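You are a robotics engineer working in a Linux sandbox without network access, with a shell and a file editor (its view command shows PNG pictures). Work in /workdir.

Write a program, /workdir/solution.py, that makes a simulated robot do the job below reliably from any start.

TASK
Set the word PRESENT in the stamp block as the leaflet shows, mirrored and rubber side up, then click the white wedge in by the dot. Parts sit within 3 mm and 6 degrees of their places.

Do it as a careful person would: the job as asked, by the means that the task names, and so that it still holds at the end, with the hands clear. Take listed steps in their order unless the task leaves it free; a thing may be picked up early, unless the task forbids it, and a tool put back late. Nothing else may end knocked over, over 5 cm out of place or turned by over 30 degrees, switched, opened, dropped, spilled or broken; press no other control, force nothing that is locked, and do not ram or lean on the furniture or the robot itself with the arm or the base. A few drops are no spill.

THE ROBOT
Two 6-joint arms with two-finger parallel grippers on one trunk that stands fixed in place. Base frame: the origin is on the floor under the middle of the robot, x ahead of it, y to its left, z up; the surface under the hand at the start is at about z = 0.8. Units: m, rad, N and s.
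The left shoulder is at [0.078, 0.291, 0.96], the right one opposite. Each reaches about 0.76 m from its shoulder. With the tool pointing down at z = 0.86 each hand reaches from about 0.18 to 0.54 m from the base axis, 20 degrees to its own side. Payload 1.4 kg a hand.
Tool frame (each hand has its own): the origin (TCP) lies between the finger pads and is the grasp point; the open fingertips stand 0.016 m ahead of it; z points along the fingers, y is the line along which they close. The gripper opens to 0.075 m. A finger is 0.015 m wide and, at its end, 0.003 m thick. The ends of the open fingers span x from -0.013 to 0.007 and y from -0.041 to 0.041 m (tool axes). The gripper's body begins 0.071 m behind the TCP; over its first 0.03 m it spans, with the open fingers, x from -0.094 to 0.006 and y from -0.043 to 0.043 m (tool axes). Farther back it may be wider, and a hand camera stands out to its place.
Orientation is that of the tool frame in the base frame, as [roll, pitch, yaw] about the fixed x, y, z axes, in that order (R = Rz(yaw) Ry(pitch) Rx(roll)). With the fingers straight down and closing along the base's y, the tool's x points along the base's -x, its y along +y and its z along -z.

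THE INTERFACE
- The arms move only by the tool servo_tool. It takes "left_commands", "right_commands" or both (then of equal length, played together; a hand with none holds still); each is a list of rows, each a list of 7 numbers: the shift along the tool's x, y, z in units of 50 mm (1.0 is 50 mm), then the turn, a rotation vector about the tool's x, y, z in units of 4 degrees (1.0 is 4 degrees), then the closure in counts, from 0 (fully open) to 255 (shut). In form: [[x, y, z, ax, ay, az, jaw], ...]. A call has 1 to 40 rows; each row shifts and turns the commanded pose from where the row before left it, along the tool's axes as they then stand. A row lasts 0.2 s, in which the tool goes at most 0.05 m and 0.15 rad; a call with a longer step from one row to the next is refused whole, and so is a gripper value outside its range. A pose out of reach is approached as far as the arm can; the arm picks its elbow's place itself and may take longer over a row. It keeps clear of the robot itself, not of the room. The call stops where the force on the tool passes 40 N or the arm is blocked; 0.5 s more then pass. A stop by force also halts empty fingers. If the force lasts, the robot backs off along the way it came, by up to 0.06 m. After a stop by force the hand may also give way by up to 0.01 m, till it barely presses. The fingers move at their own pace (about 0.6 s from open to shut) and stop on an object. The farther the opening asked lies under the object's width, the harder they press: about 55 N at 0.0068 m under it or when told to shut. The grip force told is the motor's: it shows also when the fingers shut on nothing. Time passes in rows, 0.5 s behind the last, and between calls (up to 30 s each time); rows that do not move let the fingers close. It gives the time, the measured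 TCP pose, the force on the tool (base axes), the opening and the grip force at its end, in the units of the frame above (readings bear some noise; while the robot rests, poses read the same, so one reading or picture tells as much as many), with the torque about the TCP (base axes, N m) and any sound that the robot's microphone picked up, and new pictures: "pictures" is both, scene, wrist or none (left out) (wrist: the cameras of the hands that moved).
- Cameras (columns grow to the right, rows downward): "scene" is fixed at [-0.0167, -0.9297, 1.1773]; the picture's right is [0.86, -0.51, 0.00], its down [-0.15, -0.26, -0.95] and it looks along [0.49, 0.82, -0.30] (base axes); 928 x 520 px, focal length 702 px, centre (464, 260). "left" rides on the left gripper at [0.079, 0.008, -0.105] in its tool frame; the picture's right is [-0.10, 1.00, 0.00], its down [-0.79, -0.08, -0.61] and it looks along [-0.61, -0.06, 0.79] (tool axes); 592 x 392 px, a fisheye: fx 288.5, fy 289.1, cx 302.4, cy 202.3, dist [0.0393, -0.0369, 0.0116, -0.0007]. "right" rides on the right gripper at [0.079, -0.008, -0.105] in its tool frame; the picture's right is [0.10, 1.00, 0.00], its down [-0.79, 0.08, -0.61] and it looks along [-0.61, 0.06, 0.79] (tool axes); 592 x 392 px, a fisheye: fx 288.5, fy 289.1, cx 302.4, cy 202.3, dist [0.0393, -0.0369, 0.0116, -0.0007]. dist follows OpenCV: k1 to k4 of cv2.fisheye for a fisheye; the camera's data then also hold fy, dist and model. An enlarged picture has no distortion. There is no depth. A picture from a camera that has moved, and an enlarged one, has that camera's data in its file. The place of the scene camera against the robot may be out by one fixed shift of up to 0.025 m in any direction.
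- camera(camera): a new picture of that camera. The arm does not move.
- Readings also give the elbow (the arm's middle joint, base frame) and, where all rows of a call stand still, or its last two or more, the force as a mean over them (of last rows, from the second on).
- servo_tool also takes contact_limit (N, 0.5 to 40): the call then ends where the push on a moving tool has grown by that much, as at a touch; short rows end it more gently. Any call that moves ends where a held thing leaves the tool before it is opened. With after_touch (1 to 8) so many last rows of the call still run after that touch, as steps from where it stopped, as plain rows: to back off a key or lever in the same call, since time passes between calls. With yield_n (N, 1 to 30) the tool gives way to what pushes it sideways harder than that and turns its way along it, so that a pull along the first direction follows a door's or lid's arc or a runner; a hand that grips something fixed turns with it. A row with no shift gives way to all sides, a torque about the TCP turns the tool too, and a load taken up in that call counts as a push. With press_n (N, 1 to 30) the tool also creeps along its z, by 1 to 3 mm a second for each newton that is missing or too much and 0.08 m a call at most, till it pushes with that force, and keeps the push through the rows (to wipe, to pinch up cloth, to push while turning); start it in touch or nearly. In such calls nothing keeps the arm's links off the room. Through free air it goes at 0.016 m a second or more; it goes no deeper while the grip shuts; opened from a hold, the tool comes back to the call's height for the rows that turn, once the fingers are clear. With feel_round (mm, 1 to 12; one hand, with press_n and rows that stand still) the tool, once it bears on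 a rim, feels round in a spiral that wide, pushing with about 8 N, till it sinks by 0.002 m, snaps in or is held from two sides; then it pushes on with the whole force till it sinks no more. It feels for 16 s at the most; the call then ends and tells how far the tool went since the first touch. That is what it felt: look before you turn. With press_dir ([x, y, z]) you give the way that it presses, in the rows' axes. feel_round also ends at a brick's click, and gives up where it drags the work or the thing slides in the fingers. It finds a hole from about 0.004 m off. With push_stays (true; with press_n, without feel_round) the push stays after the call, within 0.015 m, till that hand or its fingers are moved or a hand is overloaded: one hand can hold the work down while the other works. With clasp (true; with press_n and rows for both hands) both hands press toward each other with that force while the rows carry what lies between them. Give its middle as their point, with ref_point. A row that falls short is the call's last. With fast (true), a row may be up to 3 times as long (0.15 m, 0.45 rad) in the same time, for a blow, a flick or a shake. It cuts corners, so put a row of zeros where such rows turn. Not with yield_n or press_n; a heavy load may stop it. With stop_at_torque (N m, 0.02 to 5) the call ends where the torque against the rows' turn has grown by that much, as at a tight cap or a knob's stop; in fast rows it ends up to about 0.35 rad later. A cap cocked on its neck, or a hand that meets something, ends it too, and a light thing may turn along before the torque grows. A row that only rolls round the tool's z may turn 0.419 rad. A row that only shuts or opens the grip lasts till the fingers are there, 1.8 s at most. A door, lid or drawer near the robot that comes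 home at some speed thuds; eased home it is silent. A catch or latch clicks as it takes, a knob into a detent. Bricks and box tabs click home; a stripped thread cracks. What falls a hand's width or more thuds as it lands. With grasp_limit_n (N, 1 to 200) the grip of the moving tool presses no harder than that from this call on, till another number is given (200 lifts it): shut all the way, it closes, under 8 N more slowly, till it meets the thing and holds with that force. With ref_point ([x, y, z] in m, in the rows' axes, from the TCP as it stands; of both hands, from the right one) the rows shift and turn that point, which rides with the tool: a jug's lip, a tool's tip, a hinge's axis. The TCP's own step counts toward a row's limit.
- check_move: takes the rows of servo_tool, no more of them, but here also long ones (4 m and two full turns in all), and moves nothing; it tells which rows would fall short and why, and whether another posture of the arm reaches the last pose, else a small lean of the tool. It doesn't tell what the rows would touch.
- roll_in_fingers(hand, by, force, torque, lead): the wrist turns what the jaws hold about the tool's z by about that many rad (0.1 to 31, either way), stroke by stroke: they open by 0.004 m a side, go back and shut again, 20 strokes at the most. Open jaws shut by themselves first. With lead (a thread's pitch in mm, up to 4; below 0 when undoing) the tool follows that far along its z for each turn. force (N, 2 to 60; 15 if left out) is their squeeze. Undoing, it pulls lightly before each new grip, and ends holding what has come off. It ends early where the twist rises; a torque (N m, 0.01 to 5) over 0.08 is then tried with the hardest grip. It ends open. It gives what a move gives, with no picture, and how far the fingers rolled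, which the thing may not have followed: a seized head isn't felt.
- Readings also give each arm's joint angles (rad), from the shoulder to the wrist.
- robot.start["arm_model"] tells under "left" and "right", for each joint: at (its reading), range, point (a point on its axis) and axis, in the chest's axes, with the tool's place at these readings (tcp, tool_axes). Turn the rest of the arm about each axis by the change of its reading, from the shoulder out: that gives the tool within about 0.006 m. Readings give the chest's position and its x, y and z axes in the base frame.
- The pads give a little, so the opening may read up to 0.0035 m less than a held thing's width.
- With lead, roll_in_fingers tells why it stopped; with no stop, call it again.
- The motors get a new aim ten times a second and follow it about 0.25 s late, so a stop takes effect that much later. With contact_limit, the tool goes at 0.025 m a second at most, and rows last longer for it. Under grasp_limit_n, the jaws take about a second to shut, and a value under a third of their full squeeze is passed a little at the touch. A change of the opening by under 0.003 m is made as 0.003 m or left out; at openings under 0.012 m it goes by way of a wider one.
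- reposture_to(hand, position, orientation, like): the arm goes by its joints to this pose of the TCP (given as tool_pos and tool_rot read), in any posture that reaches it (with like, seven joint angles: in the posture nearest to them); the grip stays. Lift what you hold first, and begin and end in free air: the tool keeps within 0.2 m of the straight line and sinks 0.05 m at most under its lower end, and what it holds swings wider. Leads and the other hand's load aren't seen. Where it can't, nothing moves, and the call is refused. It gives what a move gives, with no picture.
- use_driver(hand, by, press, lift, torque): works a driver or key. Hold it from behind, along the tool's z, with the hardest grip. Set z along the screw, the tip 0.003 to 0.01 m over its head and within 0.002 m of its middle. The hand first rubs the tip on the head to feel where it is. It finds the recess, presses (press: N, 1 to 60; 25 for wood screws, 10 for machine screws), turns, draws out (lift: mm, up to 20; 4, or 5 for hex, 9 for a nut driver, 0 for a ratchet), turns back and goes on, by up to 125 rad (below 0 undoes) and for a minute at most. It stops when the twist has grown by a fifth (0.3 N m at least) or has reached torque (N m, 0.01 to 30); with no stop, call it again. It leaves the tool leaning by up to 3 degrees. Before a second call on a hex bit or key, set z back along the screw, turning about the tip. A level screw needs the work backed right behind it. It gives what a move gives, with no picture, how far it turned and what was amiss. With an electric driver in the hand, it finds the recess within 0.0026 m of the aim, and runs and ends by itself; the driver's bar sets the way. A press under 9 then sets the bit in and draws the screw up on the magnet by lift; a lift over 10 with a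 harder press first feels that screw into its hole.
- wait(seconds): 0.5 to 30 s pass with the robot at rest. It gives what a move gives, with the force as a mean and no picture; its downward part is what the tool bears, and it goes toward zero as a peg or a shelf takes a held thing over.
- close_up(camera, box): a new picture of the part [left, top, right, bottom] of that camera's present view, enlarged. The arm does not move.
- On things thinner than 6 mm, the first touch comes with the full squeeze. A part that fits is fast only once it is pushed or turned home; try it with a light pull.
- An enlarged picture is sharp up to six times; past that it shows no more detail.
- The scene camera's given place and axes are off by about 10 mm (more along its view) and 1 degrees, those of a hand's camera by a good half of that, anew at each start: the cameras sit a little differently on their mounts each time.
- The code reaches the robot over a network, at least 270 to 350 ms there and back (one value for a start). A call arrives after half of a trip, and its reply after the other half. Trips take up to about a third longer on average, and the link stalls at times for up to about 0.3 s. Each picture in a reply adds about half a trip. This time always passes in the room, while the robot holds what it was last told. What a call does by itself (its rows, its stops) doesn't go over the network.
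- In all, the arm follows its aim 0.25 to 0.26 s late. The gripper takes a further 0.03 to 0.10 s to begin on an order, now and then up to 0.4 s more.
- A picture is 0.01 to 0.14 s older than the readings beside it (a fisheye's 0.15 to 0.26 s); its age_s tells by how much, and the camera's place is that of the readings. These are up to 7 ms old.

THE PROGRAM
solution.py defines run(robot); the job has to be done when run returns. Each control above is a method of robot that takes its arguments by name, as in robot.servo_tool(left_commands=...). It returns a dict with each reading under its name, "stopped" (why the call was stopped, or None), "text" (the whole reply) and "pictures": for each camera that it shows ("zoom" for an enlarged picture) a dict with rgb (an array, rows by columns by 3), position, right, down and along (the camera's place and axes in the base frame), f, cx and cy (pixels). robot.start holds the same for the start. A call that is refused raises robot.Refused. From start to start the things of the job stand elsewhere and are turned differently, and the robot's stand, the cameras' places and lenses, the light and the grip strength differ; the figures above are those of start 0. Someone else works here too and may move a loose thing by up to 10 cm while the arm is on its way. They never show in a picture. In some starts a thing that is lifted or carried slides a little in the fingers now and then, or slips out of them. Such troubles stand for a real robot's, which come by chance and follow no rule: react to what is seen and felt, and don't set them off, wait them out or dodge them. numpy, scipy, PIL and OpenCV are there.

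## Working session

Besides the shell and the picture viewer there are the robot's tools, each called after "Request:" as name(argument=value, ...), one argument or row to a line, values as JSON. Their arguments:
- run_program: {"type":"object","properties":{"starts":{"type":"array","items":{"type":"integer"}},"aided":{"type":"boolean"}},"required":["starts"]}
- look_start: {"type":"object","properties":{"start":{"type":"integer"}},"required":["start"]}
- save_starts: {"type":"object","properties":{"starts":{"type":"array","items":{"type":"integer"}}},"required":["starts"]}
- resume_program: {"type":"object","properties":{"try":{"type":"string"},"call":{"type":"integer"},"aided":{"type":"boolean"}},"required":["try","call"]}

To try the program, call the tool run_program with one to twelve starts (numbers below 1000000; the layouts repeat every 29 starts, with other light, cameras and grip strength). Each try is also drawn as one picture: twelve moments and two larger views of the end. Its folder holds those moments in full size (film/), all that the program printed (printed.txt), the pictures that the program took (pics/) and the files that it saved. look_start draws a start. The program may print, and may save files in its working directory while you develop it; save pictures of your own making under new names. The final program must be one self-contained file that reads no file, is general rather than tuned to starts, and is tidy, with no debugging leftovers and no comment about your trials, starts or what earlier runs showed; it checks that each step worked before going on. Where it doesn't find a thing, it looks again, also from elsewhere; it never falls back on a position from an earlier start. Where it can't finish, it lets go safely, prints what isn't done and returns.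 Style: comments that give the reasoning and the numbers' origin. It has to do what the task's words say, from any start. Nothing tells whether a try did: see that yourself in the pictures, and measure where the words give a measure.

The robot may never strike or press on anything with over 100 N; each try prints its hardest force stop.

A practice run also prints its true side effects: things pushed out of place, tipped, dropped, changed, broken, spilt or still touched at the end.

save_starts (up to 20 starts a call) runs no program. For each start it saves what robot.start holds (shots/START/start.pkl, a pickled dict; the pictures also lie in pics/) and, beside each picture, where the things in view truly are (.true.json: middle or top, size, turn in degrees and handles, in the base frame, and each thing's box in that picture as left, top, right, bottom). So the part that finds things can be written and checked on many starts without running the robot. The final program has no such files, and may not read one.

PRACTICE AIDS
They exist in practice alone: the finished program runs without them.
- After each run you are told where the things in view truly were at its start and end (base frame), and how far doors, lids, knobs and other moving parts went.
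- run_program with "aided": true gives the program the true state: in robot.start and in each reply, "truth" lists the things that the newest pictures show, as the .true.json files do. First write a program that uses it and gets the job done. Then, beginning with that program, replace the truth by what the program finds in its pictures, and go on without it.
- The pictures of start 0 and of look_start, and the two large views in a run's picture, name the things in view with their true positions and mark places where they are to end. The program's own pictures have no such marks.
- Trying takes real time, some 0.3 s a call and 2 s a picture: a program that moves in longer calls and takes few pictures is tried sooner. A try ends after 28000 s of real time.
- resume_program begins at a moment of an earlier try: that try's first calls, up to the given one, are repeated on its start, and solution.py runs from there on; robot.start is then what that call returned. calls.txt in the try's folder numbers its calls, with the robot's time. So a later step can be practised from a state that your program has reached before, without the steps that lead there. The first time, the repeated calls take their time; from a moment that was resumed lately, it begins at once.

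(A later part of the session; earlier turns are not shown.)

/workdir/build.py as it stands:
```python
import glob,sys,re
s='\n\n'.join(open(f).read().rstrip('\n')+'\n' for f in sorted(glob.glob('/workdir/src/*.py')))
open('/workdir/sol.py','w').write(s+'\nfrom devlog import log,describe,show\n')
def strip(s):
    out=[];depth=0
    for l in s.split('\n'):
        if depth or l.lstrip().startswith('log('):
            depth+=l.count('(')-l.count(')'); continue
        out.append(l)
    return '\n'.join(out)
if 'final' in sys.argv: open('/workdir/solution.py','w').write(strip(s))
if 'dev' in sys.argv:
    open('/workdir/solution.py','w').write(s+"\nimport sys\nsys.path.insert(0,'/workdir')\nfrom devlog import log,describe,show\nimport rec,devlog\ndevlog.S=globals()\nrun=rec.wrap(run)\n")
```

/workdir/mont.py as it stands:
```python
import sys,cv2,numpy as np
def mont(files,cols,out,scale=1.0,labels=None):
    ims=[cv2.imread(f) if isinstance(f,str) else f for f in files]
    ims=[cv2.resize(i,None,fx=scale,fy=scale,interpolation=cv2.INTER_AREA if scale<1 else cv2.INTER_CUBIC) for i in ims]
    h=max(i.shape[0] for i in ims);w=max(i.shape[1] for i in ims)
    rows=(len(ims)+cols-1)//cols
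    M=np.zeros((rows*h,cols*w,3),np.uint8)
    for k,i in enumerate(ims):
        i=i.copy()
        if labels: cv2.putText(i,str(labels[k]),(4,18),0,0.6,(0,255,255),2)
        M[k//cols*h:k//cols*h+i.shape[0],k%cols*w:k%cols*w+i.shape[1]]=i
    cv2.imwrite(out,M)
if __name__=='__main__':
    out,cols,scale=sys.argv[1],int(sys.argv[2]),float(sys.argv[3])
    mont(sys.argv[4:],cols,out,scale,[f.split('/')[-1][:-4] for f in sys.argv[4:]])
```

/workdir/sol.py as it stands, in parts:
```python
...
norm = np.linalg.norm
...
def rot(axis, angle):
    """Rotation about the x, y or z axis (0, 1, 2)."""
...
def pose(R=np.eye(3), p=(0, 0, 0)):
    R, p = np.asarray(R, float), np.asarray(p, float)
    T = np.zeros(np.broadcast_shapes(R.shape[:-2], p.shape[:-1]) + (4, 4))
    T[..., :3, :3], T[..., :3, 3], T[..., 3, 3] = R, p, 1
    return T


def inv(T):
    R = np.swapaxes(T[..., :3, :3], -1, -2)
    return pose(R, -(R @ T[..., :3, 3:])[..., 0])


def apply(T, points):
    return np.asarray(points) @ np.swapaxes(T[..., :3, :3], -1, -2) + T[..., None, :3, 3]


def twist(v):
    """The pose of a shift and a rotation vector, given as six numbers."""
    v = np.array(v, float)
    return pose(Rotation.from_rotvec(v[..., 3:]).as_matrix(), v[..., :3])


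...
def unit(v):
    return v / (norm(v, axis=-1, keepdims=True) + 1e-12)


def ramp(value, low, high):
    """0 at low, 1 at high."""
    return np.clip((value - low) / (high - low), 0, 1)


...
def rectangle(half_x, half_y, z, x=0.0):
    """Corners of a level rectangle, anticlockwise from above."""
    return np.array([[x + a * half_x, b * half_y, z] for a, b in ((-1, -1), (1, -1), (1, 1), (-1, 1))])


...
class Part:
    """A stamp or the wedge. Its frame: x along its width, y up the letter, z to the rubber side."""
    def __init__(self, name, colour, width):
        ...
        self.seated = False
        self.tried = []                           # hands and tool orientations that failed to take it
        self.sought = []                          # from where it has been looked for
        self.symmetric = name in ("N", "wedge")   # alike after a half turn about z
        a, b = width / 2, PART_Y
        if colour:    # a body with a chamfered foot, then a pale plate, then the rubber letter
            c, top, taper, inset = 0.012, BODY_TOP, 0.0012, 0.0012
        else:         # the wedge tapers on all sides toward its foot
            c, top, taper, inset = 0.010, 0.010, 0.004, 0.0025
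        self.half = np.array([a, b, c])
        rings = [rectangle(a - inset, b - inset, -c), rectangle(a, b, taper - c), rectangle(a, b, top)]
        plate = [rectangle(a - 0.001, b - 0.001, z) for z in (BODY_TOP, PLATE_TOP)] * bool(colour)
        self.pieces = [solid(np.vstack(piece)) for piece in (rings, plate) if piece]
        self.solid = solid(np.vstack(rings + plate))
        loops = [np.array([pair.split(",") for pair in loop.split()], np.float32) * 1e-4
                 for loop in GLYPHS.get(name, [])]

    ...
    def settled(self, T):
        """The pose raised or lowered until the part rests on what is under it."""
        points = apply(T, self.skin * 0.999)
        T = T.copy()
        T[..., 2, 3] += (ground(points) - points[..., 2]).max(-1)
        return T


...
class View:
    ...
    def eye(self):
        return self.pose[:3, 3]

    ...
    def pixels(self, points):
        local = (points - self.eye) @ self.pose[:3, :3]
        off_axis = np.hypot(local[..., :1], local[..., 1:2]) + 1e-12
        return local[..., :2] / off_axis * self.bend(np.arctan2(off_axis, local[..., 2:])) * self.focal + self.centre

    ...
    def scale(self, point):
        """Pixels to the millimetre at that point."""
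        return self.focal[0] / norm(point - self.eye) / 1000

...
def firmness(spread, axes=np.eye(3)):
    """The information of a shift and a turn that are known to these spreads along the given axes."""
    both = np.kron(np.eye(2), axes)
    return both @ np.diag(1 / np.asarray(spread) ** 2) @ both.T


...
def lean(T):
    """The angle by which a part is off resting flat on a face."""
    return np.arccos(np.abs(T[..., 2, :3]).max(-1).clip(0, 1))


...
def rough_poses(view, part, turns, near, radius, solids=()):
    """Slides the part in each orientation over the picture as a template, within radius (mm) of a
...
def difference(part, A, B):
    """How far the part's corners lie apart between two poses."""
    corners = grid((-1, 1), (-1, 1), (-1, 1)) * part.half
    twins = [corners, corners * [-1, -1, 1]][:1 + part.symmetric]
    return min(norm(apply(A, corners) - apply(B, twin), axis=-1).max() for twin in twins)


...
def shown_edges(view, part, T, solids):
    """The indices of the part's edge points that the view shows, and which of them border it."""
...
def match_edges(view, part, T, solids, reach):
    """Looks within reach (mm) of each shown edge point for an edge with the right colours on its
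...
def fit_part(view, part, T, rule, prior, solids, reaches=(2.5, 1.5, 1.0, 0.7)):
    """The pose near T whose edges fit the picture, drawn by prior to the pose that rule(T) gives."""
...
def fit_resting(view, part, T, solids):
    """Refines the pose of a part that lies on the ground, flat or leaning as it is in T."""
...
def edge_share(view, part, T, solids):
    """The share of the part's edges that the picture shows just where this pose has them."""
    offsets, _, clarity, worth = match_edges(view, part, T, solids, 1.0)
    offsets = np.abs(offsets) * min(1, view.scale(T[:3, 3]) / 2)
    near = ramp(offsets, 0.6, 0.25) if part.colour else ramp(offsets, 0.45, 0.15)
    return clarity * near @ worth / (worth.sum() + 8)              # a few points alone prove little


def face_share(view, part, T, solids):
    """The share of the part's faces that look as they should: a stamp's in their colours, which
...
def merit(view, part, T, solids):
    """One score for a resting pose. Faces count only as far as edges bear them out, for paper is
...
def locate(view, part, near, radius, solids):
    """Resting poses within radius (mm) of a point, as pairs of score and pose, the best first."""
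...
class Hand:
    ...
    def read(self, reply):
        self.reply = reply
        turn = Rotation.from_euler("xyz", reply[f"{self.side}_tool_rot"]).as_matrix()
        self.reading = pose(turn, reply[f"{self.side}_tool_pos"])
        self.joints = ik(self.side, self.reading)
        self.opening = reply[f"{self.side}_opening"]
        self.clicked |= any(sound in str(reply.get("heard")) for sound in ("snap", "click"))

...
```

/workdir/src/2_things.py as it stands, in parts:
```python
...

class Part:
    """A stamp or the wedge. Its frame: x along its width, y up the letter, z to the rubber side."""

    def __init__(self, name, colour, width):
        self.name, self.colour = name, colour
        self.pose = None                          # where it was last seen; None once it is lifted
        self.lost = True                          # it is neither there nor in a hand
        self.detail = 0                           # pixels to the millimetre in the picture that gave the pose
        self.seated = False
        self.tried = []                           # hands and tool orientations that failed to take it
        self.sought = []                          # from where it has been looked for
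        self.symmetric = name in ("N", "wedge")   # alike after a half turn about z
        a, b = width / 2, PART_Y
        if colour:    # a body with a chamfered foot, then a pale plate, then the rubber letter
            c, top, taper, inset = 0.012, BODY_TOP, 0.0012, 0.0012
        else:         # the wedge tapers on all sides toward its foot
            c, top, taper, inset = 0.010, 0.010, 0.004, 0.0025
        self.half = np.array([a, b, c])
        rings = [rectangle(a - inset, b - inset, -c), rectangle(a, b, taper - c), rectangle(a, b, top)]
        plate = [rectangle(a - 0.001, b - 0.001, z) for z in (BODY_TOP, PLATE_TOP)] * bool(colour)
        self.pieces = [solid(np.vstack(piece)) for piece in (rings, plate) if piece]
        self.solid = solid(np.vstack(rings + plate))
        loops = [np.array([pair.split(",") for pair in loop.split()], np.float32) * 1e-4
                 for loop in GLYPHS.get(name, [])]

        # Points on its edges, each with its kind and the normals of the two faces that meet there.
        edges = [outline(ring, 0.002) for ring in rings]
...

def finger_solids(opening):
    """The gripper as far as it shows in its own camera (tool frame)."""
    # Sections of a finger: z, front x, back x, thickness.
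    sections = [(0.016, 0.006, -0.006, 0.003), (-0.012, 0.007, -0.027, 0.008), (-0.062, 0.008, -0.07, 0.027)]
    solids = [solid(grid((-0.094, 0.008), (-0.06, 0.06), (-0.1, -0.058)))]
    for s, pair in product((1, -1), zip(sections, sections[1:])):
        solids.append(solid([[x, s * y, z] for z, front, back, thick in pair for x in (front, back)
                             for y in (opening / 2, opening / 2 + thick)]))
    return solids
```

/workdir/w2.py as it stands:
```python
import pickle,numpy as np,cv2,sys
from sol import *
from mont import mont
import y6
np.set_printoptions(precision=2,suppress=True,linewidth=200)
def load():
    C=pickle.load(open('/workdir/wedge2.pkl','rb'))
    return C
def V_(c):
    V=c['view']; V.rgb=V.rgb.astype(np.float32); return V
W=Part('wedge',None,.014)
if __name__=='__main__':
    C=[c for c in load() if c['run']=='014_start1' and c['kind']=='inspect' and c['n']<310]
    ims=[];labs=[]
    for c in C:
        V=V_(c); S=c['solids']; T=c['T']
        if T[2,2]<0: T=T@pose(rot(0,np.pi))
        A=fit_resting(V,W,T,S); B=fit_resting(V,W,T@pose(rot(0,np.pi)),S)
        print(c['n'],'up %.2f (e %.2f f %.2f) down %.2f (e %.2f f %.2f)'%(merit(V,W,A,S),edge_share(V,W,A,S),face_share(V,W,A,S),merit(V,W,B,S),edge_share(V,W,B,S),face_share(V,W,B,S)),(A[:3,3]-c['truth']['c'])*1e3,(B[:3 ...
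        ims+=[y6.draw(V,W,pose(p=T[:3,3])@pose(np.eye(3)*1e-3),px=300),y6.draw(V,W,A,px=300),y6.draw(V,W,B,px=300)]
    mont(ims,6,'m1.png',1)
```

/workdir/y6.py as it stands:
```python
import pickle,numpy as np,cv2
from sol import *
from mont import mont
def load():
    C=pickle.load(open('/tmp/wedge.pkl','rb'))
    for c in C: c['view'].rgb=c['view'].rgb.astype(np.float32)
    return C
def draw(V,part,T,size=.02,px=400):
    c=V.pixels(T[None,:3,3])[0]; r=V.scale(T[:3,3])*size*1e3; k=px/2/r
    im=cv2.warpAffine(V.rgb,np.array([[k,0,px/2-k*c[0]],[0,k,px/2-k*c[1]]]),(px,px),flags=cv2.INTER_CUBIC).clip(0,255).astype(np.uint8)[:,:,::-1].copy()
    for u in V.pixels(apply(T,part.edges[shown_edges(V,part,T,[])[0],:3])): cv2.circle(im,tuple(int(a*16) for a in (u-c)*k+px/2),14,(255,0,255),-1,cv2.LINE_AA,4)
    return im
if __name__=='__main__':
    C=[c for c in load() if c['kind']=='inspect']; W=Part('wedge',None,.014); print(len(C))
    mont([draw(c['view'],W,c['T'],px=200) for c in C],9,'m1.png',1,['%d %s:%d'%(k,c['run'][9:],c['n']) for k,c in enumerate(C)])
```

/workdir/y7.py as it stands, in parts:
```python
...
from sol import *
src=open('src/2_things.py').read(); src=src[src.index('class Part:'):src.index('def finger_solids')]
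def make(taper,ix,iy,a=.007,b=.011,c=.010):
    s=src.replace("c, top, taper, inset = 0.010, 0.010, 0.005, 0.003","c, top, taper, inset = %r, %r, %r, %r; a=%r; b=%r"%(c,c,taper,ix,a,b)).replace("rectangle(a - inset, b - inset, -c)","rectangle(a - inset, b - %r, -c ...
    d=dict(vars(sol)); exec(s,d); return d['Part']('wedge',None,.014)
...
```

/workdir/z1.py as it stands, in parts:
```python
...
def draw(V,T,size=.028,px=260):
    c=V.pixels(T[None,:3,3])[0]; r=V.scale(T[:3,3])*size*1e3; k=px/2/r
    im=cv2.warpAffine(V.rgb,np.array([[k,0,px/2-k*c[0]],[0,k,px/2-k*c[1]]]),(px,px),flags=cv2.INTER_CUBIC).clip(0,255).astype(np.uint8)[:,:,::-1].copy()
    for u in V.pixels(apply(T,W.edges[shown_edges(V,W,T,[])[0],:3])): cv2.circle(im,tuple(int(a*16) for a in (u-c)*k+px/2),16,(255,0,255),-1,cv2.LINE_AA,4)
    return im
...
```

View /workdir/m1.png

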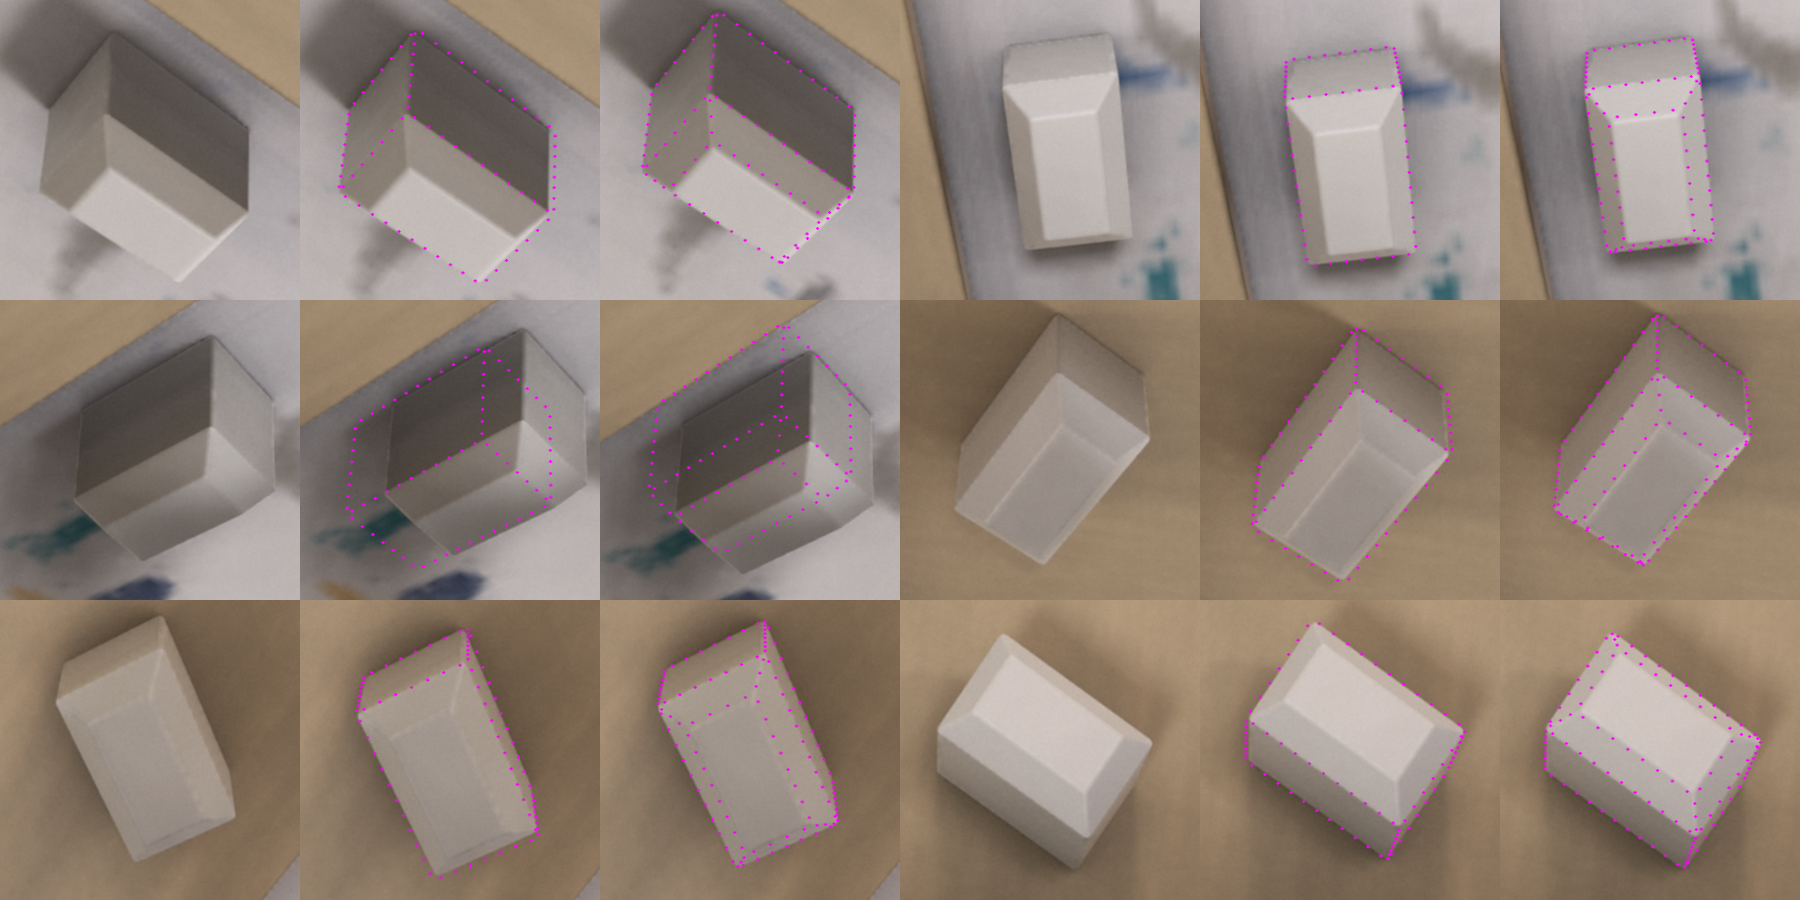

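```bash
cd /workdir; cat > w3.py <<'EOF'
from w2 import *
import inspect,sol,textwrap
src=open('src/2_things.py').read()
src=src[src.index('class Part:'):src.index('def finger_solids')]
def mk(taper,ix,iy):
    s=src.replace('0.010, 0.010, 0.004, 0.0025','0.010, 0.010, %r, %r'%(taper,ix)).replace('rectangle(a - inset, b - inset, -c)','rectangle(a - inset, b - %r, -c)'%iy)
    g=dict(vars(sol)); exec(s,g); return g['Part']('wedge',None,.014)
if __name__=='__main__':
    C=[c for c in load() if c['run']=='014_start1' and c['kind']=='inspect' and c['n']<310]
    for c in C: V_(c)
    for taper in (.004,.005,.0055,.006,.0065,.007):
      for ix,iy in ((.002,.002),(.0025,.0025),(.003,.003),(.0025,.003),(.0035,.0035)):
        P=mk(taper,ix,iy); sc=[]
        for c in C:
            V=c['view']; S=c['solids']; T=c['T']
            if T[2,2]>0: T=T@pose(rot(0,np.pi))
            best=0
            for T0 in (T,rough_poses(V,P,T[None,:3,:3],T[:3,3],8,S)[1][0]):
                B=fit_part(V,P,T0,lambda _:T0,firmness((.003,.003,.003,.02,.02,.08)),S)
                best=max(best,edge_share(V,P,B,S))
            sc.append(best)
        print(taper,ix,iy,np.array(sc),'%.3f'%np.mean(sc))
EOF
python3 w3.py
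```

```text
0.004 0.002 0.002 [0.59 0.64 0.73 0.66 0.56 0.53] 0.618
0.004 0.0025 0.0025 [0.58 0.66 0.71 0.68 0.54 0.57] 0.624
0.004 0.003 0.003 [0.59 0.76 0.76 0.66 0.64 0.79] 0.700
0.004 0.0025 0.003 [0.61 0.66 0.68 0.67 0.58 0.67] 0.646
0.004 0.0035 0.0035 [0.52 0.62 0.66 0.66 0.59 0.59] 0.604
0.005 0.002 0.002 [0.48 0.64 0.6  0.63 0.68 0.67] 0.617
0.005 0.0025 0.0025 [0.61 0.69 0.59 0.75 0.67 0.75] 0.676
0.005 0.003 0.003 [0.6  0.82 0.56 0.7  0.71 0.73] 0.686
0.005 0.0025 0.003 [0.57 0.69 0.58 0.69 0.65 0.8 ] 0.662
0.005 0.0035 0.0035 [0.51 0.64 0.59 0.62 0.67 0.63] 0.609
0.0055 0.002 0.002 [0.52 0.63 0.57 0.64 0.68 0.71] 0.625
0.0055 0.0025 0.0025 [0.53 0.68 0.53 0.69 0.67 0.73] 0.640
0.0055 0.003 0.003 [0.48 0.84 0.62 0.73 0.7  0.68] 0.676
0.0055 0.0025 0.003 [0.51 0.68 0.54 0.7  0.66 0.8 ] 0.649
0.0055 0.0035 0.0035 [0.51 0.65 0.57 0.62 0.66 0.65] 0.610
0.006 0.002 0.002 [0.44 0.56 0.57 0.66 0.69 0.72] 0.609
0.006 0.0025 0.0025 [0.5  0.67 0.5  0.64 0.65 0.63] 0.597
0.006 0.003 0.003 [0.45 0.79 0.6  0.7  0.65 0.68] 0.645
0.006 0.0025 0.003 [0.46 0.63 0.51 0.73 0.63 0.65] 0.602
0.006 0.0035 0.0035 [0.46 0.62 0.44 0.63 0.63 0.62] 0.567
0.0065 0.002 0.002 [0.46 0.53 0.56 0.59 0.66 0.76] 0.592
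0.0065 0.0025 0.0025 [0.46 0.66 0.51 0.62 0.65 0.63] 0.588
0.0065 0.003 0.003 [0.48 0.78 0.58 0.56 0.61 0.6 ] 0.601
0.0065 0.0025 0.003 [0.46 0.62 0.5  0.71 0.63 0.66] 0.596
0.0065 0.0035 0.0035 [0.44 0.62 0.39 0.54 0.6  0.59] 0.528
0.007 0.002 0.002 [0.45 0.51 0.54 0.56 0.57 0.69] 0.551
0.007 0.0025 0.0025 [0.44 0.62 0.5  0.59 0.66 0.67] 0.581
0.007 0.003 0.003 [0.48 0.76 0.58 0.43 0.61 0.53] 0.564
0.007 0.0025 0.003 [0.46 0.6  0.5  0.61 0.62 0.69] 0.582
0.007 0.0035 0.0035 [0.42 0.63 0.5  0.54 0.59 0.55] 0.539
```

```bash
cd /workdir; cat > w4.py <<'EOF'
from w2 import *
C=[c for c in load() if c['run']=='014_start1' and c['kind']=='inspect' and c['n']<310]
ims=[]
for c in C:
    V=V_(c); T=c['T']
    im=y6.draw(V,W,pose(p=T[:3,3])@pose(np.eye(3)*1e-3),size=.018,px=600)
    g=im.astype(float); m=np.median(g); im=((g-m)*1.6+128).clip(0,255).astype(np.uint8)
    ims.append(im)
mont(ims,3,'m1.png',1)
EOF
python3 w4.py
```

```text
(no output)
```

View /workdir/m1.png

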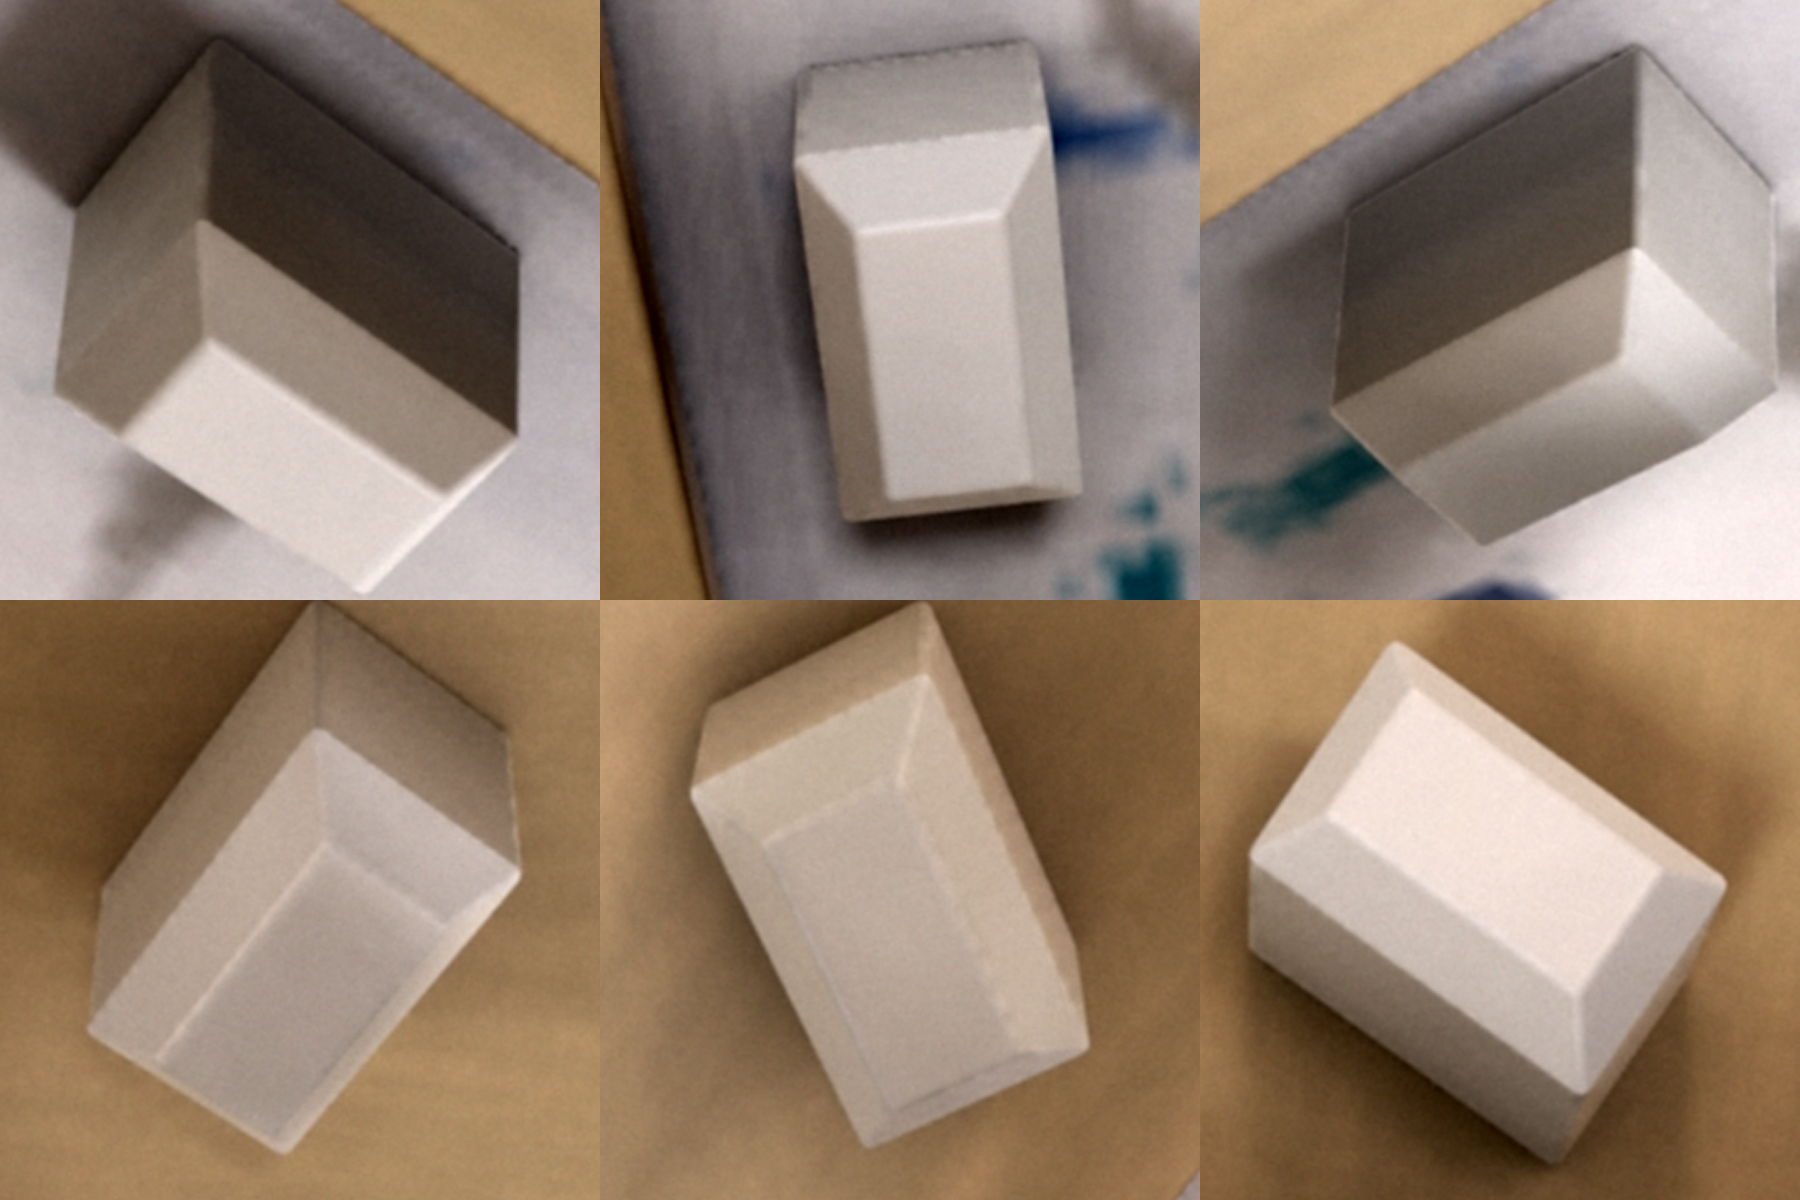

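```bash
cd /workdir; cat > w5.py <<'EOF'
from w2 import *
from scipy.optimize import least_squares
C=[c for c in load() if c['run']=='014_start1' and c['kind']=='inspect' and c['n']<310]
P={0:dict(g=[(215,38),(78,208),(517,250)],r=[(205,218),(55,392),(517,434)],s=[(210,338),(122,442),(447,495),(362,592)]),
1:dict(g=[(805,65),(1032,40)],r=[(797,157),(1047,125),(1082,494),(843,521)],s=[(858,233),(1003,215),(1033,485),(890,498)]),
2:dict(g=[(1637,45),(1349,213),(1772,190)],r=[(1637,248),(1333,410),(1777,387)],s=[(1620,358),(1403,475),(1705,440),(1483,545)]),
3:dict(g=[(317,600),(507,733),(103,892)],r=[(320,730),(521,877),(89,1028),(286,1155)],s=[(328,845),(445,925),(157,1060)]),
5:dict(g=[(1250,947),(1555,1163)],r=[(1397,642),(1727,884),(1582,1095),(1251,855)],s=[(1413,688),(1662,873),(1580,993),(1328,818)])}
def model(p):
    a,H,t,ix,iy,da=p*1e-3; b=.011
    return dict(g=rectangle(a+da,b+da,H-.01),r=rectangle(a,b,t-.01),s=rectangle(a-ix,b-iy,-.01))
p0=np.array([7,20,5,3,3,0.]); obs=[]
for k,d in P.items():
    c=C[k]; V=V_(c); T=c['T']; cc=V.pixels(T[None,:3,3])[0]; kk=300/(V.scale(T[:3,3])*18)
    if T[2,2]>0: T=T@pose(rot(0,np.pi))
    for g,pts in d.items():
        for u in pts:
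            px=(np.array(u)-[600*(k%3),600*(k//3)]-300)/kk+cc
            M=V.pixels(apply(T,model(p0)[g])); obs.append((k,g,norm(M-px,axis=1).argmin(),px,T,V))
ks=list(P)
def res(x):
    m=model(x[:6]); out=[]
    for k,g,i,px,T,V in obs:
        j=ks.index(k); A=T@twist(x[6+6*j:12+6*j]*1e-3); out+=list((V.pixels(apply(A,m[g][i:i+1]))[0]-px)/V.scale(T[:3,3]))
    return np.r_[out,x[6:]*np.tile([.02,.02,.02,.003,.003,.003],5)]
r=least_squares(res,np.r_[p0,np.zeros(30)],loss='soft_l1',f_scale=.3); print(r.x[:6],np.sqrt(np.mean(r.fun**2))); print(r.x[6:].reshape(-1,6))
EOF
python3 w5.py
```

```text
[ 6.92 20.52  4.37  2.92  2.95 -0.08] 0.5610375357610472
[[  2.23  -1.23  -0.88 -15.35  10.13  -6.41]
 [  2.46  -0.51  -1.13  14.65  10.96   5.21]
 [  3.29  -1.48  -0.45   1.46  11.24  -3.01]
 [  0.55   0.75   1.31  -0.64  -1.1    6.31]
 [ -0.49  -0.82   0.67   7.83  12.93  11.78]]
```

```bash
cd /workdir; cat >> w5.py <<'EOF'
f=r.fun[:2*len(obs)].reshape(-1,2)
for o,e in zip(obs,f): print(o[:3],e, end=' | ')
keep=norm(f,axis=1)<1; obs=[o for o,k in zip(obs,keep) if k]
r=least_squares(res,r.x); print('\n',r.x[:6],np.sqrt(np.mean(r.fun**2)))
EOF
python3 w5.py
```

```text
[ 6.92 20.52  4.37  2.92  2.95 -0.08] 0.5610375357610472
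[[  2.23  -1.23  -0.88 -15.35  10.13  -6.41]
 [  2.46  -0.51  -1.13  14.65  10.96   5.21]
 [  3.29  -1.48  -0.45   1.46  11.24  -3.01]
 [  0.55   0.75   1.31  -0.64  -1.1    6.31]
 [ -0.49  -0.82   0.67   7.83  12.93  11.78]]
(0, 'g', np.int64(3)) [ 0.01 -0.1 ] | (0, 'g', np.int64(2)) [-0.13  0.08] | (0, 'g', np.int64(0)) [0.1 0.1] | (0, 'r', np.int64(3)) [-0.2   0.08] | (0, 'r', np.int64(2)) [0.   0.06] | (0, 'r', np.int64(0)) [0.29 0.09] | (0, 's', np.int64(3)) [0.05 0.14] | (0, 's', np.int64(2)) [ 0.15 -0.21] | (0, 's', np.int64(0)) [-0.01 -0.01] | (0, 's', np.int64(1)) [-0.27 -0.44] | (1, 'g', np.int64(0)) [-0.1   0.11] | (1, 'g', np.int64(1)) [ 0.05 -0.07] | (1, 'r', np.int64(0)) [-0.02  0.01] | (1, 'r', np.int64(1)) [0.13 0.12] | (1, 'r', np.int64(2)) [-0.07 -0.05] | (1, 'r', np.int64(3)) [ 0.2  -0.11] | (1, 's', np.int64(0)) [-0.1  -0.11] | (1, 's', np.int64(1)) [ 0.06 -0.08] | (1, 's', np.int64(2)) [-0.16  0.03] | (1, 's', np.int64(3)) [0.03 0.17] | (2, 'g', np.int64(0)) [0.06 0.06] | (2, 'g', np.int64(3)) [ 0.07 -0.11] | (2, 'g', np.int64(1)) [-0.15 -0.03] | (2, 'r', np.int64(0)) [-0.1  -0.07] | (2, 'r', np.int64(3)) [-0.17 -0.14] | (2, 'r', np.int64(1)) [-0.08  0.09] | (2, 's', np.int64(0)) [0.11 0.05] | (2, 's', np.int64(2)) [4.74 4.13] | (2, 's', np.int64(1)) [-0.02 -0.1 ] | (2, 's', np.int64(2)) [-0.06 -0.07] | (3, 'g', np.int64(0)) [ 0.05 -0.06] | (3, 'g', np.int64(1)) [-0.09  0.24] | (3, 'g', np.int64(3)) [ 0.13 -0.17] | (3, 'r', np.int64(0)) [-0.15 -0.02] | (3, 'r', np.int64(1)) [-0.02 -0.17] | (3, 'r', np.int64(3)) [-0.    0.17] | (3, 'r', np.int64(2)) [-0.12 -0.08] | (3, 's', np.int64(0)) [ 0.05 -0.07] | (3, 's', np.int64(1)) [0.15 0.06] | (3, 's', np.int64(3)) [0.01 0.13] | (5, 'g', np.int64(0)) [ 0.04 -0.06] | (5, 'g', np.int64(3)) [-0.01  0.05] | (5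, 'r', np.int64(1)) [-0.13  0.02] | (5, 'r', np.int64(2)) [-0.03  0.02] | (5, 'r', np.int64(3)) [ 0.11 -0.01] | (5, 'r', np.int64(0)) [0.   0.03] | (5, 's', np.int64(1)) [0.05 0.09] | (5, 's', np.int64(2)) [ 0.03 -0.14] | (5, 's', np.int64(3)) [-0.12  0.14] | (5, 's', np.int64(0)) [ 0.05 -0.16] | 
 [ 6.92 20.79  4.46  2.91  2.95 -0.06] 0.09883027404008164
```

```bash
cd /workdir; cat > w6.py <<'EOF'
from w2 import *
import sol
from multiprocessing import Pool
src=open('src/2_things.py').read()
src=src[src.index('class Part:'):src.index('def finger_solids')]
def mk(c,taper,ix,w=.014):
    s=src.replace('0.010, 0.010, 0.004, 0.0025','%r, %r, %r, %r'%(c,c,taper,ix))
    g=dict(vars(sol)); exec(s,g); return g['Part']('wedge',None,w)
C=[c for c in load() if c['kind']=='inspect' and c['truth'] and c['truth']['tilt']==90 and norm(c['truth']['c']-c['T'][:3,3])<.004]
for c in C: V_(c)
def f(a):
    P=mk(*a); sc=[]
    for c in C:
        V=c['view']; S=c['solids']; T=c['T']
        B=fit_part(V,P,T,lambda _:T,firmness((.002,.002,.002,.02,.02,.08)),S); sc.append(edge_share(V,P,B,S))
    return np.mean(sc)
A=[(c,t,i) for c in (.01,.01025,.0105) for t in (.004,.0045,.005) for i in (.0025,.003)]
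with Pool(2) as P:
    for a,s in zip(A,P.map(f,A)): print(a,'%.3f'%s)
print(len(C)); print(C[0]['truth'])
EOF
time python3 w6.py
```

```text
(0.01, 0.004, 0.0025) 0.721
(0.01, 0.004, 0.003) 0.725
(0.01, 0.0045, 0.0025) 0.689
(0.01, 0.0045, 0.003) 0.718
(0.01, 0.005, 0.0025) 0.635
(0.01, 0.005, 0.003) 0.637
(0.01025, 0.004, 0.0025) 0.688
(0.01025, 0.004, 0.003) 0.701
(0.01025, 0.0045, 0.0025) 0.703
(0.01025, 0.0045, 0.003) 0.767
(0.01025, 0.005, 0.0025) 0.626
(0.01025, 0.005, 0.003) 0.660
(0.0105, 0.004, 0.0025) 0.588
(0.0105, 0.004, 0.003) 0.628
(0.0105, 0.0045, 0.0025) 0.634
(0.0105, 0.0045, 0.003) 0.716
(0.0105, 0.005, 0.0025) 0.598
(0.0105, 0.005, 0.003) 0.658
55
{'name': 'locking wedge', 'centre': [0.516, -0.14, 0.816], 'size': [0.014, 0.022, 0.02], 'yaw': -130.0, 'tilt': 90, 'foot_top_z': [0.809, 0.823], 'c': array([ 0.01, -0.13, -0.02])}
real	0m8.014s
user	0m14.363s
sys	0m0.535s
```

```bash
cd /workdir; python3 - <<'EOF'
import re
s=open('src/2_things.py').read()
s=s.replace('c, top, taper, inset = 0.010, 0.010, 0.004, 0.0025','c, top, taper, inset = 0.01025, 0.01025, 0.0045, 0.003')
open('src/2_things.py','w').write(s)
EOF
python3 build.py; cat > w7.py <<'EOF'
from w2 import *
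import y6,sol
from multiprocessing import Pool
OLD=[c for c in y6.load() if c['kind']=='inspect']; REF=pickle.load(open('wedge_ref.pkl','rb')); FALSE=[*range(13,28),*range(46,65)]
for k,c in enumerate(OLD): c['ref']=None if k in FALSE else REF[k]
NEW=[c for c in load() if c['kind']=='inspect' and c['run'].startswith('014') and not (c['run']=='014_start1' and c['n']>370) and c['truth'] and not (c['run']=='014_start12' and c['n']>330)]
for c in NEW:
    V_(c); c['ref']=c['T']
    if c['run']=='014_start1':
        c['ref']=pose((c['T'] if c['T'][2,2]<0 else c['T']@pose(rot(0,np.pi)))[:3,:3],c['truth']['c'])
ALL=OLD+NEW
def feats(V,T,S):
    offsets,_,clarity,worth=match_edges(V,W,T,S,1.0); shown,border=shown_edges(V,W,T,S)
    offsets=np.abs(offsets)*min(1,V.scale(T[:3,3])/2)
    return dict(T=T,off=offsets,clar=clarity,worth=worth,border=border,shown=shown,face=face_share(V,W,T,S),head=ramp(np.abs(unit(apply(inv(T),[V.eye]))),0.08,0.25).mean(),lean=lean(T),merit=merit(V,W,T,S))
def f(k):
    c=ALL[k]; V=c['view']; S=c['solids']
    found=locate(V,W,c['T'][:3,3]+[.003,-.002,0],14,S)
    if c['ref'] is not None:
        for axis in range(3):
            for T0 in (c['ref']@pose(rot(axis,np.pi)),):
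                T0=W.settled(rough_poses(V,W,T0[None,:3,:3],T0[:3,3],6,S)[1][0]); T=fit_resting(V,W,T0,S); found.append((0,T))
    return [feats(V,T,S) for _,T in found]
if __name__=='__main__':
    with Pool(2) as P: R=P.map(f,range(len(ALL)))
    pickle.dump((R,[dict(ref=c['ref'],run=c['run'],n=c['n'],tilt=c['truth'] and c['truth']['tilt']) for c in ALL]),open('/tmp/w7.pkl','wb')); print(len(ALL))
EOF
time python3 w7.py
cat > w8.py <<'EOF'
import pickle,numpy as np
from sol import *
np.set_printoptions(precision=2,suppress=True,linewidth=220)
W=Part('wedge',None,.014); R,I=pickle.load(open('/tmp/w7.pkl','rb'))
def ev(fn,name,verbose=False):
    tr=[];mg=[];fl=[];ud=[];bad=[]
    for k,(r,i) in enumerate(zip(R,I)):
        s=np.array([fn(f) for f in r])
        if i['ref'] is None: fl.append(s.max()); continue
        d=np.array([difference(W,f['T'],i['ref']) for f in r]); ok=d<.0045
        if not ok.any(): bad.append(k); continue
        t=s[ok].max(); rv=s[d>.0065].max(initial=0); tr.append(t); mg.append(t-rv)
        if i['tilt']==180: ud.append(t-rv)
        if verbose and t-rv<.05: print('   ',k,i['run'],i['n'],i['tilt'],'%.2f %.2f'%(t,rv))
    q=lambda a,p:np.percentile(a,p)
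    print('%-22s true min %.2f 10%% %.2f med %.2f | false max %.2f 90%% %.2f | margin min %.2f 10%% %.2f med %.2f <.08: %d/%d | ud'%(name,min(tr),q(tr,10),q(tr,50),max(fl),q(fl,90),min(mg),q(mg,10),q(mg,50),(np.array(mg)<.08).sum(),len(mg)),np.array(ud),'missed',bad)
def mk(a,n0,head=.4,cap=.25):
    def fn(f):
        e=f['clar']*ramp(f['off'],.45,.15)@f['worth']/(a*f['worth'].sum()+n0)*(1-head+head*f['head'])
        return (e+min(f['face'],e+cap))/2-.03*(f['lean']>.1)
    return fn
if __name__=='__main__':
    print(np.percentile([r[0]['worth'].sum() for r in R],[5,25,50,75,95]))
    ev(lambda f:f['merit'],'now',True)
    for a,n0 in ((1,8),(.75,25),(.5,40),(.25,58)):
        for head in (0,.2,.4): ev(mk(a,n0,head),'%g %g %g'%(a,n0,head))
EOF
python3 w8.py
```

```text
152
[53.16 63.79 71.58 79.25 84.93]
    11 011_start12 454 90 0.66 0.64
    34 011_start14 439 0 0.63 0.59
    37 011_start18 367 90 0.63 0.62
    41 011_start18 424 90 0.58 0.53
    42 011_start18 429 90 0.65 0.61
    44 011_start18 441 90 0.64 0.63
    66 011_start2 397 104 0.65 0.68
    85 011_start25 356 90 0.65 0.62
    110 014_start1 272 180 0.67 0.63
    112 014_start1 278 180 0.62 0.60
    116 014_start1 334 180 0.50 0.50
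    117 014_start1 337 180 0.68 0.70
    118 014_start1 340 180 0.56 0.53
    119 014_start1 359 180 0.51 0.56
    120 014_start1 362 180 0.66 0.69
    122 014_start18 360 90 0.62 0.62
    128 014_start2 382 104 0.67 0.66
    138 014_start23 427 90 0.59 0.62
    142 014_start26 623 82 0.55 0.50
    144 014_start26 648 90 0.59 0.62
now                    true min 0.50 10% 0.62 med 0.69 | false max 0.43 90% 0.41 | margin min -0.05 10% 0.02 med 0.11 <.08: 36/114 | ud [ 0.05  0.07  0.01  0.14  0.07  0.23 -0.   -0.01  0.02 -0.05 -0.03] missed [121, 123, 125, 126]
1 8 0                  true min 0.54 10% 0.64 med 0.72 | false max 0.48 90% 0.44 | margin min -0.07 10% 0.01 med 0.11 <.08: 36/114 | ud [ 0.05  0.08  0.01  0.14  0.08  0.23 -0.03 -0.02 -0.05 -0.05 -0.04] missed [121, 123, 125, 126]
1 8 0.2                true min 0.52 10% 0.63 med 0.71 | false max 0.46 90% 0.43 | margin min -0.05 10% 0.01 med 0.11 <.08: 36/114 | ud [ 0.05  0.08  0.01  0.14  0.07  0.23 -0.01 -0.01 -0.01 -0.05 -0.04] missed [121, 123, 125, 126]
1 8 0.4                true min 0.50 10% 0.62 med 0.69 | false max 0.43 90% 0.41 | margin min -0.05 10% 0.02 med 0.11 <.08: 36/114 | ud [ 0.05  0.07  0.01  0.14  0.07  0.23 -0.   -0.01  0.02 -0.05 -0.03] missed [121, 123, 125, 126]
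0.75 25 0              true min 0.55 10% 0.63 med 0.73 | false max 0.49 90% 0.44 | margin min -0.05 10% 0.02 med 0.11 <.08: 36/114 | ud [ 0.06  0.11  0.03  0.16  0.1   0.27  0.    0.01  0.   -0.02 -0.01] missed [121, 123, 125, 126]
0.75 25 0.2            true min 0.53 10% 0.63 med 0.72 | false max 0.47 90% 0.43 | margin min -0.05 10% 0.03 med 0.11 <.08: 36/114 | ud [ 0.06  0.1   0.03  0.16  0.1   0.26  0.01  0.01  0.04 -0.02 -0.01] missed [121, 123, 125, 126]
0.75 25 0.4            true min 0.50 10% 0.62 med 0.70 | false max 0.44 90% 0.42 | margin min -0.05 10% 0.03 med 0.11 <.08: 31/114 | ud [ 0.06  0.1   0.03  0.16  0.1   0.26  0.02  0.02  0.07 -0.02 -0.01] missed [121, 123, 125, 126]
0.5 40 0               true min 0.57 10% 0.64 med 0.75 | false max 0.51 90% 0.44 | margin min -0.07 10% 0.04 med 0.12 <.08: 36/114 | ud [0.08 0.14 0.04 0.18 0.14 0.3  0.03 0.04 0.05 0.01 0.02] missed [121, 123, 125, 126]
0.5 40 0.2             true min 0.54 10% 0.63 med 0.73 | false max 0.48 90% 0.44 | margin min -0.07 10% 0.04 med 0.12 <.08: 35/114 | ud [0.08 0.13 0.04 0.18 0.13 0.29 0.04 0.04 0.07 0.01 0.02] missed [121, 123, 125, 126]
0.5 40 0.4             true min 0.52 10% 0.62 med 0.72 | false max 0.46 90% 0.44 | margin min -0.06 10% 0.04 med 0.12 <.08: 34/114 | ud [0.08 0.13 0.04 0.18 0.13 0.29 0.05 0.04 0.1  0.01 0.02] missed [121, 123, 125, 126]
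0.25 58 0              true min 0.57 10% 0.63 med 0.75 | false max 0.52 90% 0.44 | margin min -0.09 10% 0.03 med 0.12 <.08: 37/114 | ud [0.1  0.17 0.06 0.21 0.17 0.34 0.05 0.08 0.08 0.05 0.05] missed [121, 123, 125, 126]
0.25 58 0.2            true min 0.55 10% 0.62 med 0.73 | false max 0.49 90% 0.44 | margin min -0.09 10% 0.03 med 0.12 <.08: 37/114 | ud [0.1  0.16 0.06 0.21 0.16 0.33 0.06 0.07 0.11 0.05 0.05] missed [121, 123, 125, 126]
0.25 58 0.4            true min 0.52 10% 0.61 med 0.72 | false max 0.46 90% 0.44 | margin min -0.08 10% 0.03 med 0.12 <.08: 38/114 | ud [0.1  0.15 0.06 0.21 0.16 0.32 0.07 0.07 0.14 0.04 0.05] missed [121, 123, 125, 126]
real	0m57.465s
user	1m48.558s
sys	0m2.055s
```

```bash
cd /workdir; cat > w9.py <<'EOF'
from w7 import *
import w8
fn=w8.mk(.5,40,.3); ims=[];labs=[]
rows=[]
for k,(r,i) in enumerate(zip(w8.R,w8.I)):
    if i['ref'] is None: continue
    s=np.array([fn(f) for f in r]); d=np.array([difference(W,f['T'],i['ref']) for f in r])
    if not (d<.0045).any(): continue
    a=np.where(d<.0045,s,-1).argmax(); b=np.where(d>.0065,s,-1).argmax(); rows.append((s[a]-s[b],k,a,b,s[a],s[b]))
for m,k,a,b,sa,sb in sorted(rows)[:18]:
    V=ALL[k]['view']; r=w8.R[k]
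    ims+=[y6.draw(V,W,r[a]['T'],px=290),y6.draw(V,W,r[b]['T'],px=290)]; labs+=['%d true %.2f'%(k,sa),'rival %.2f'%sb]
mont(ims,6,'m1.png',1,labs)
EOF
python3 w9.py
```

```text
(no output)
```

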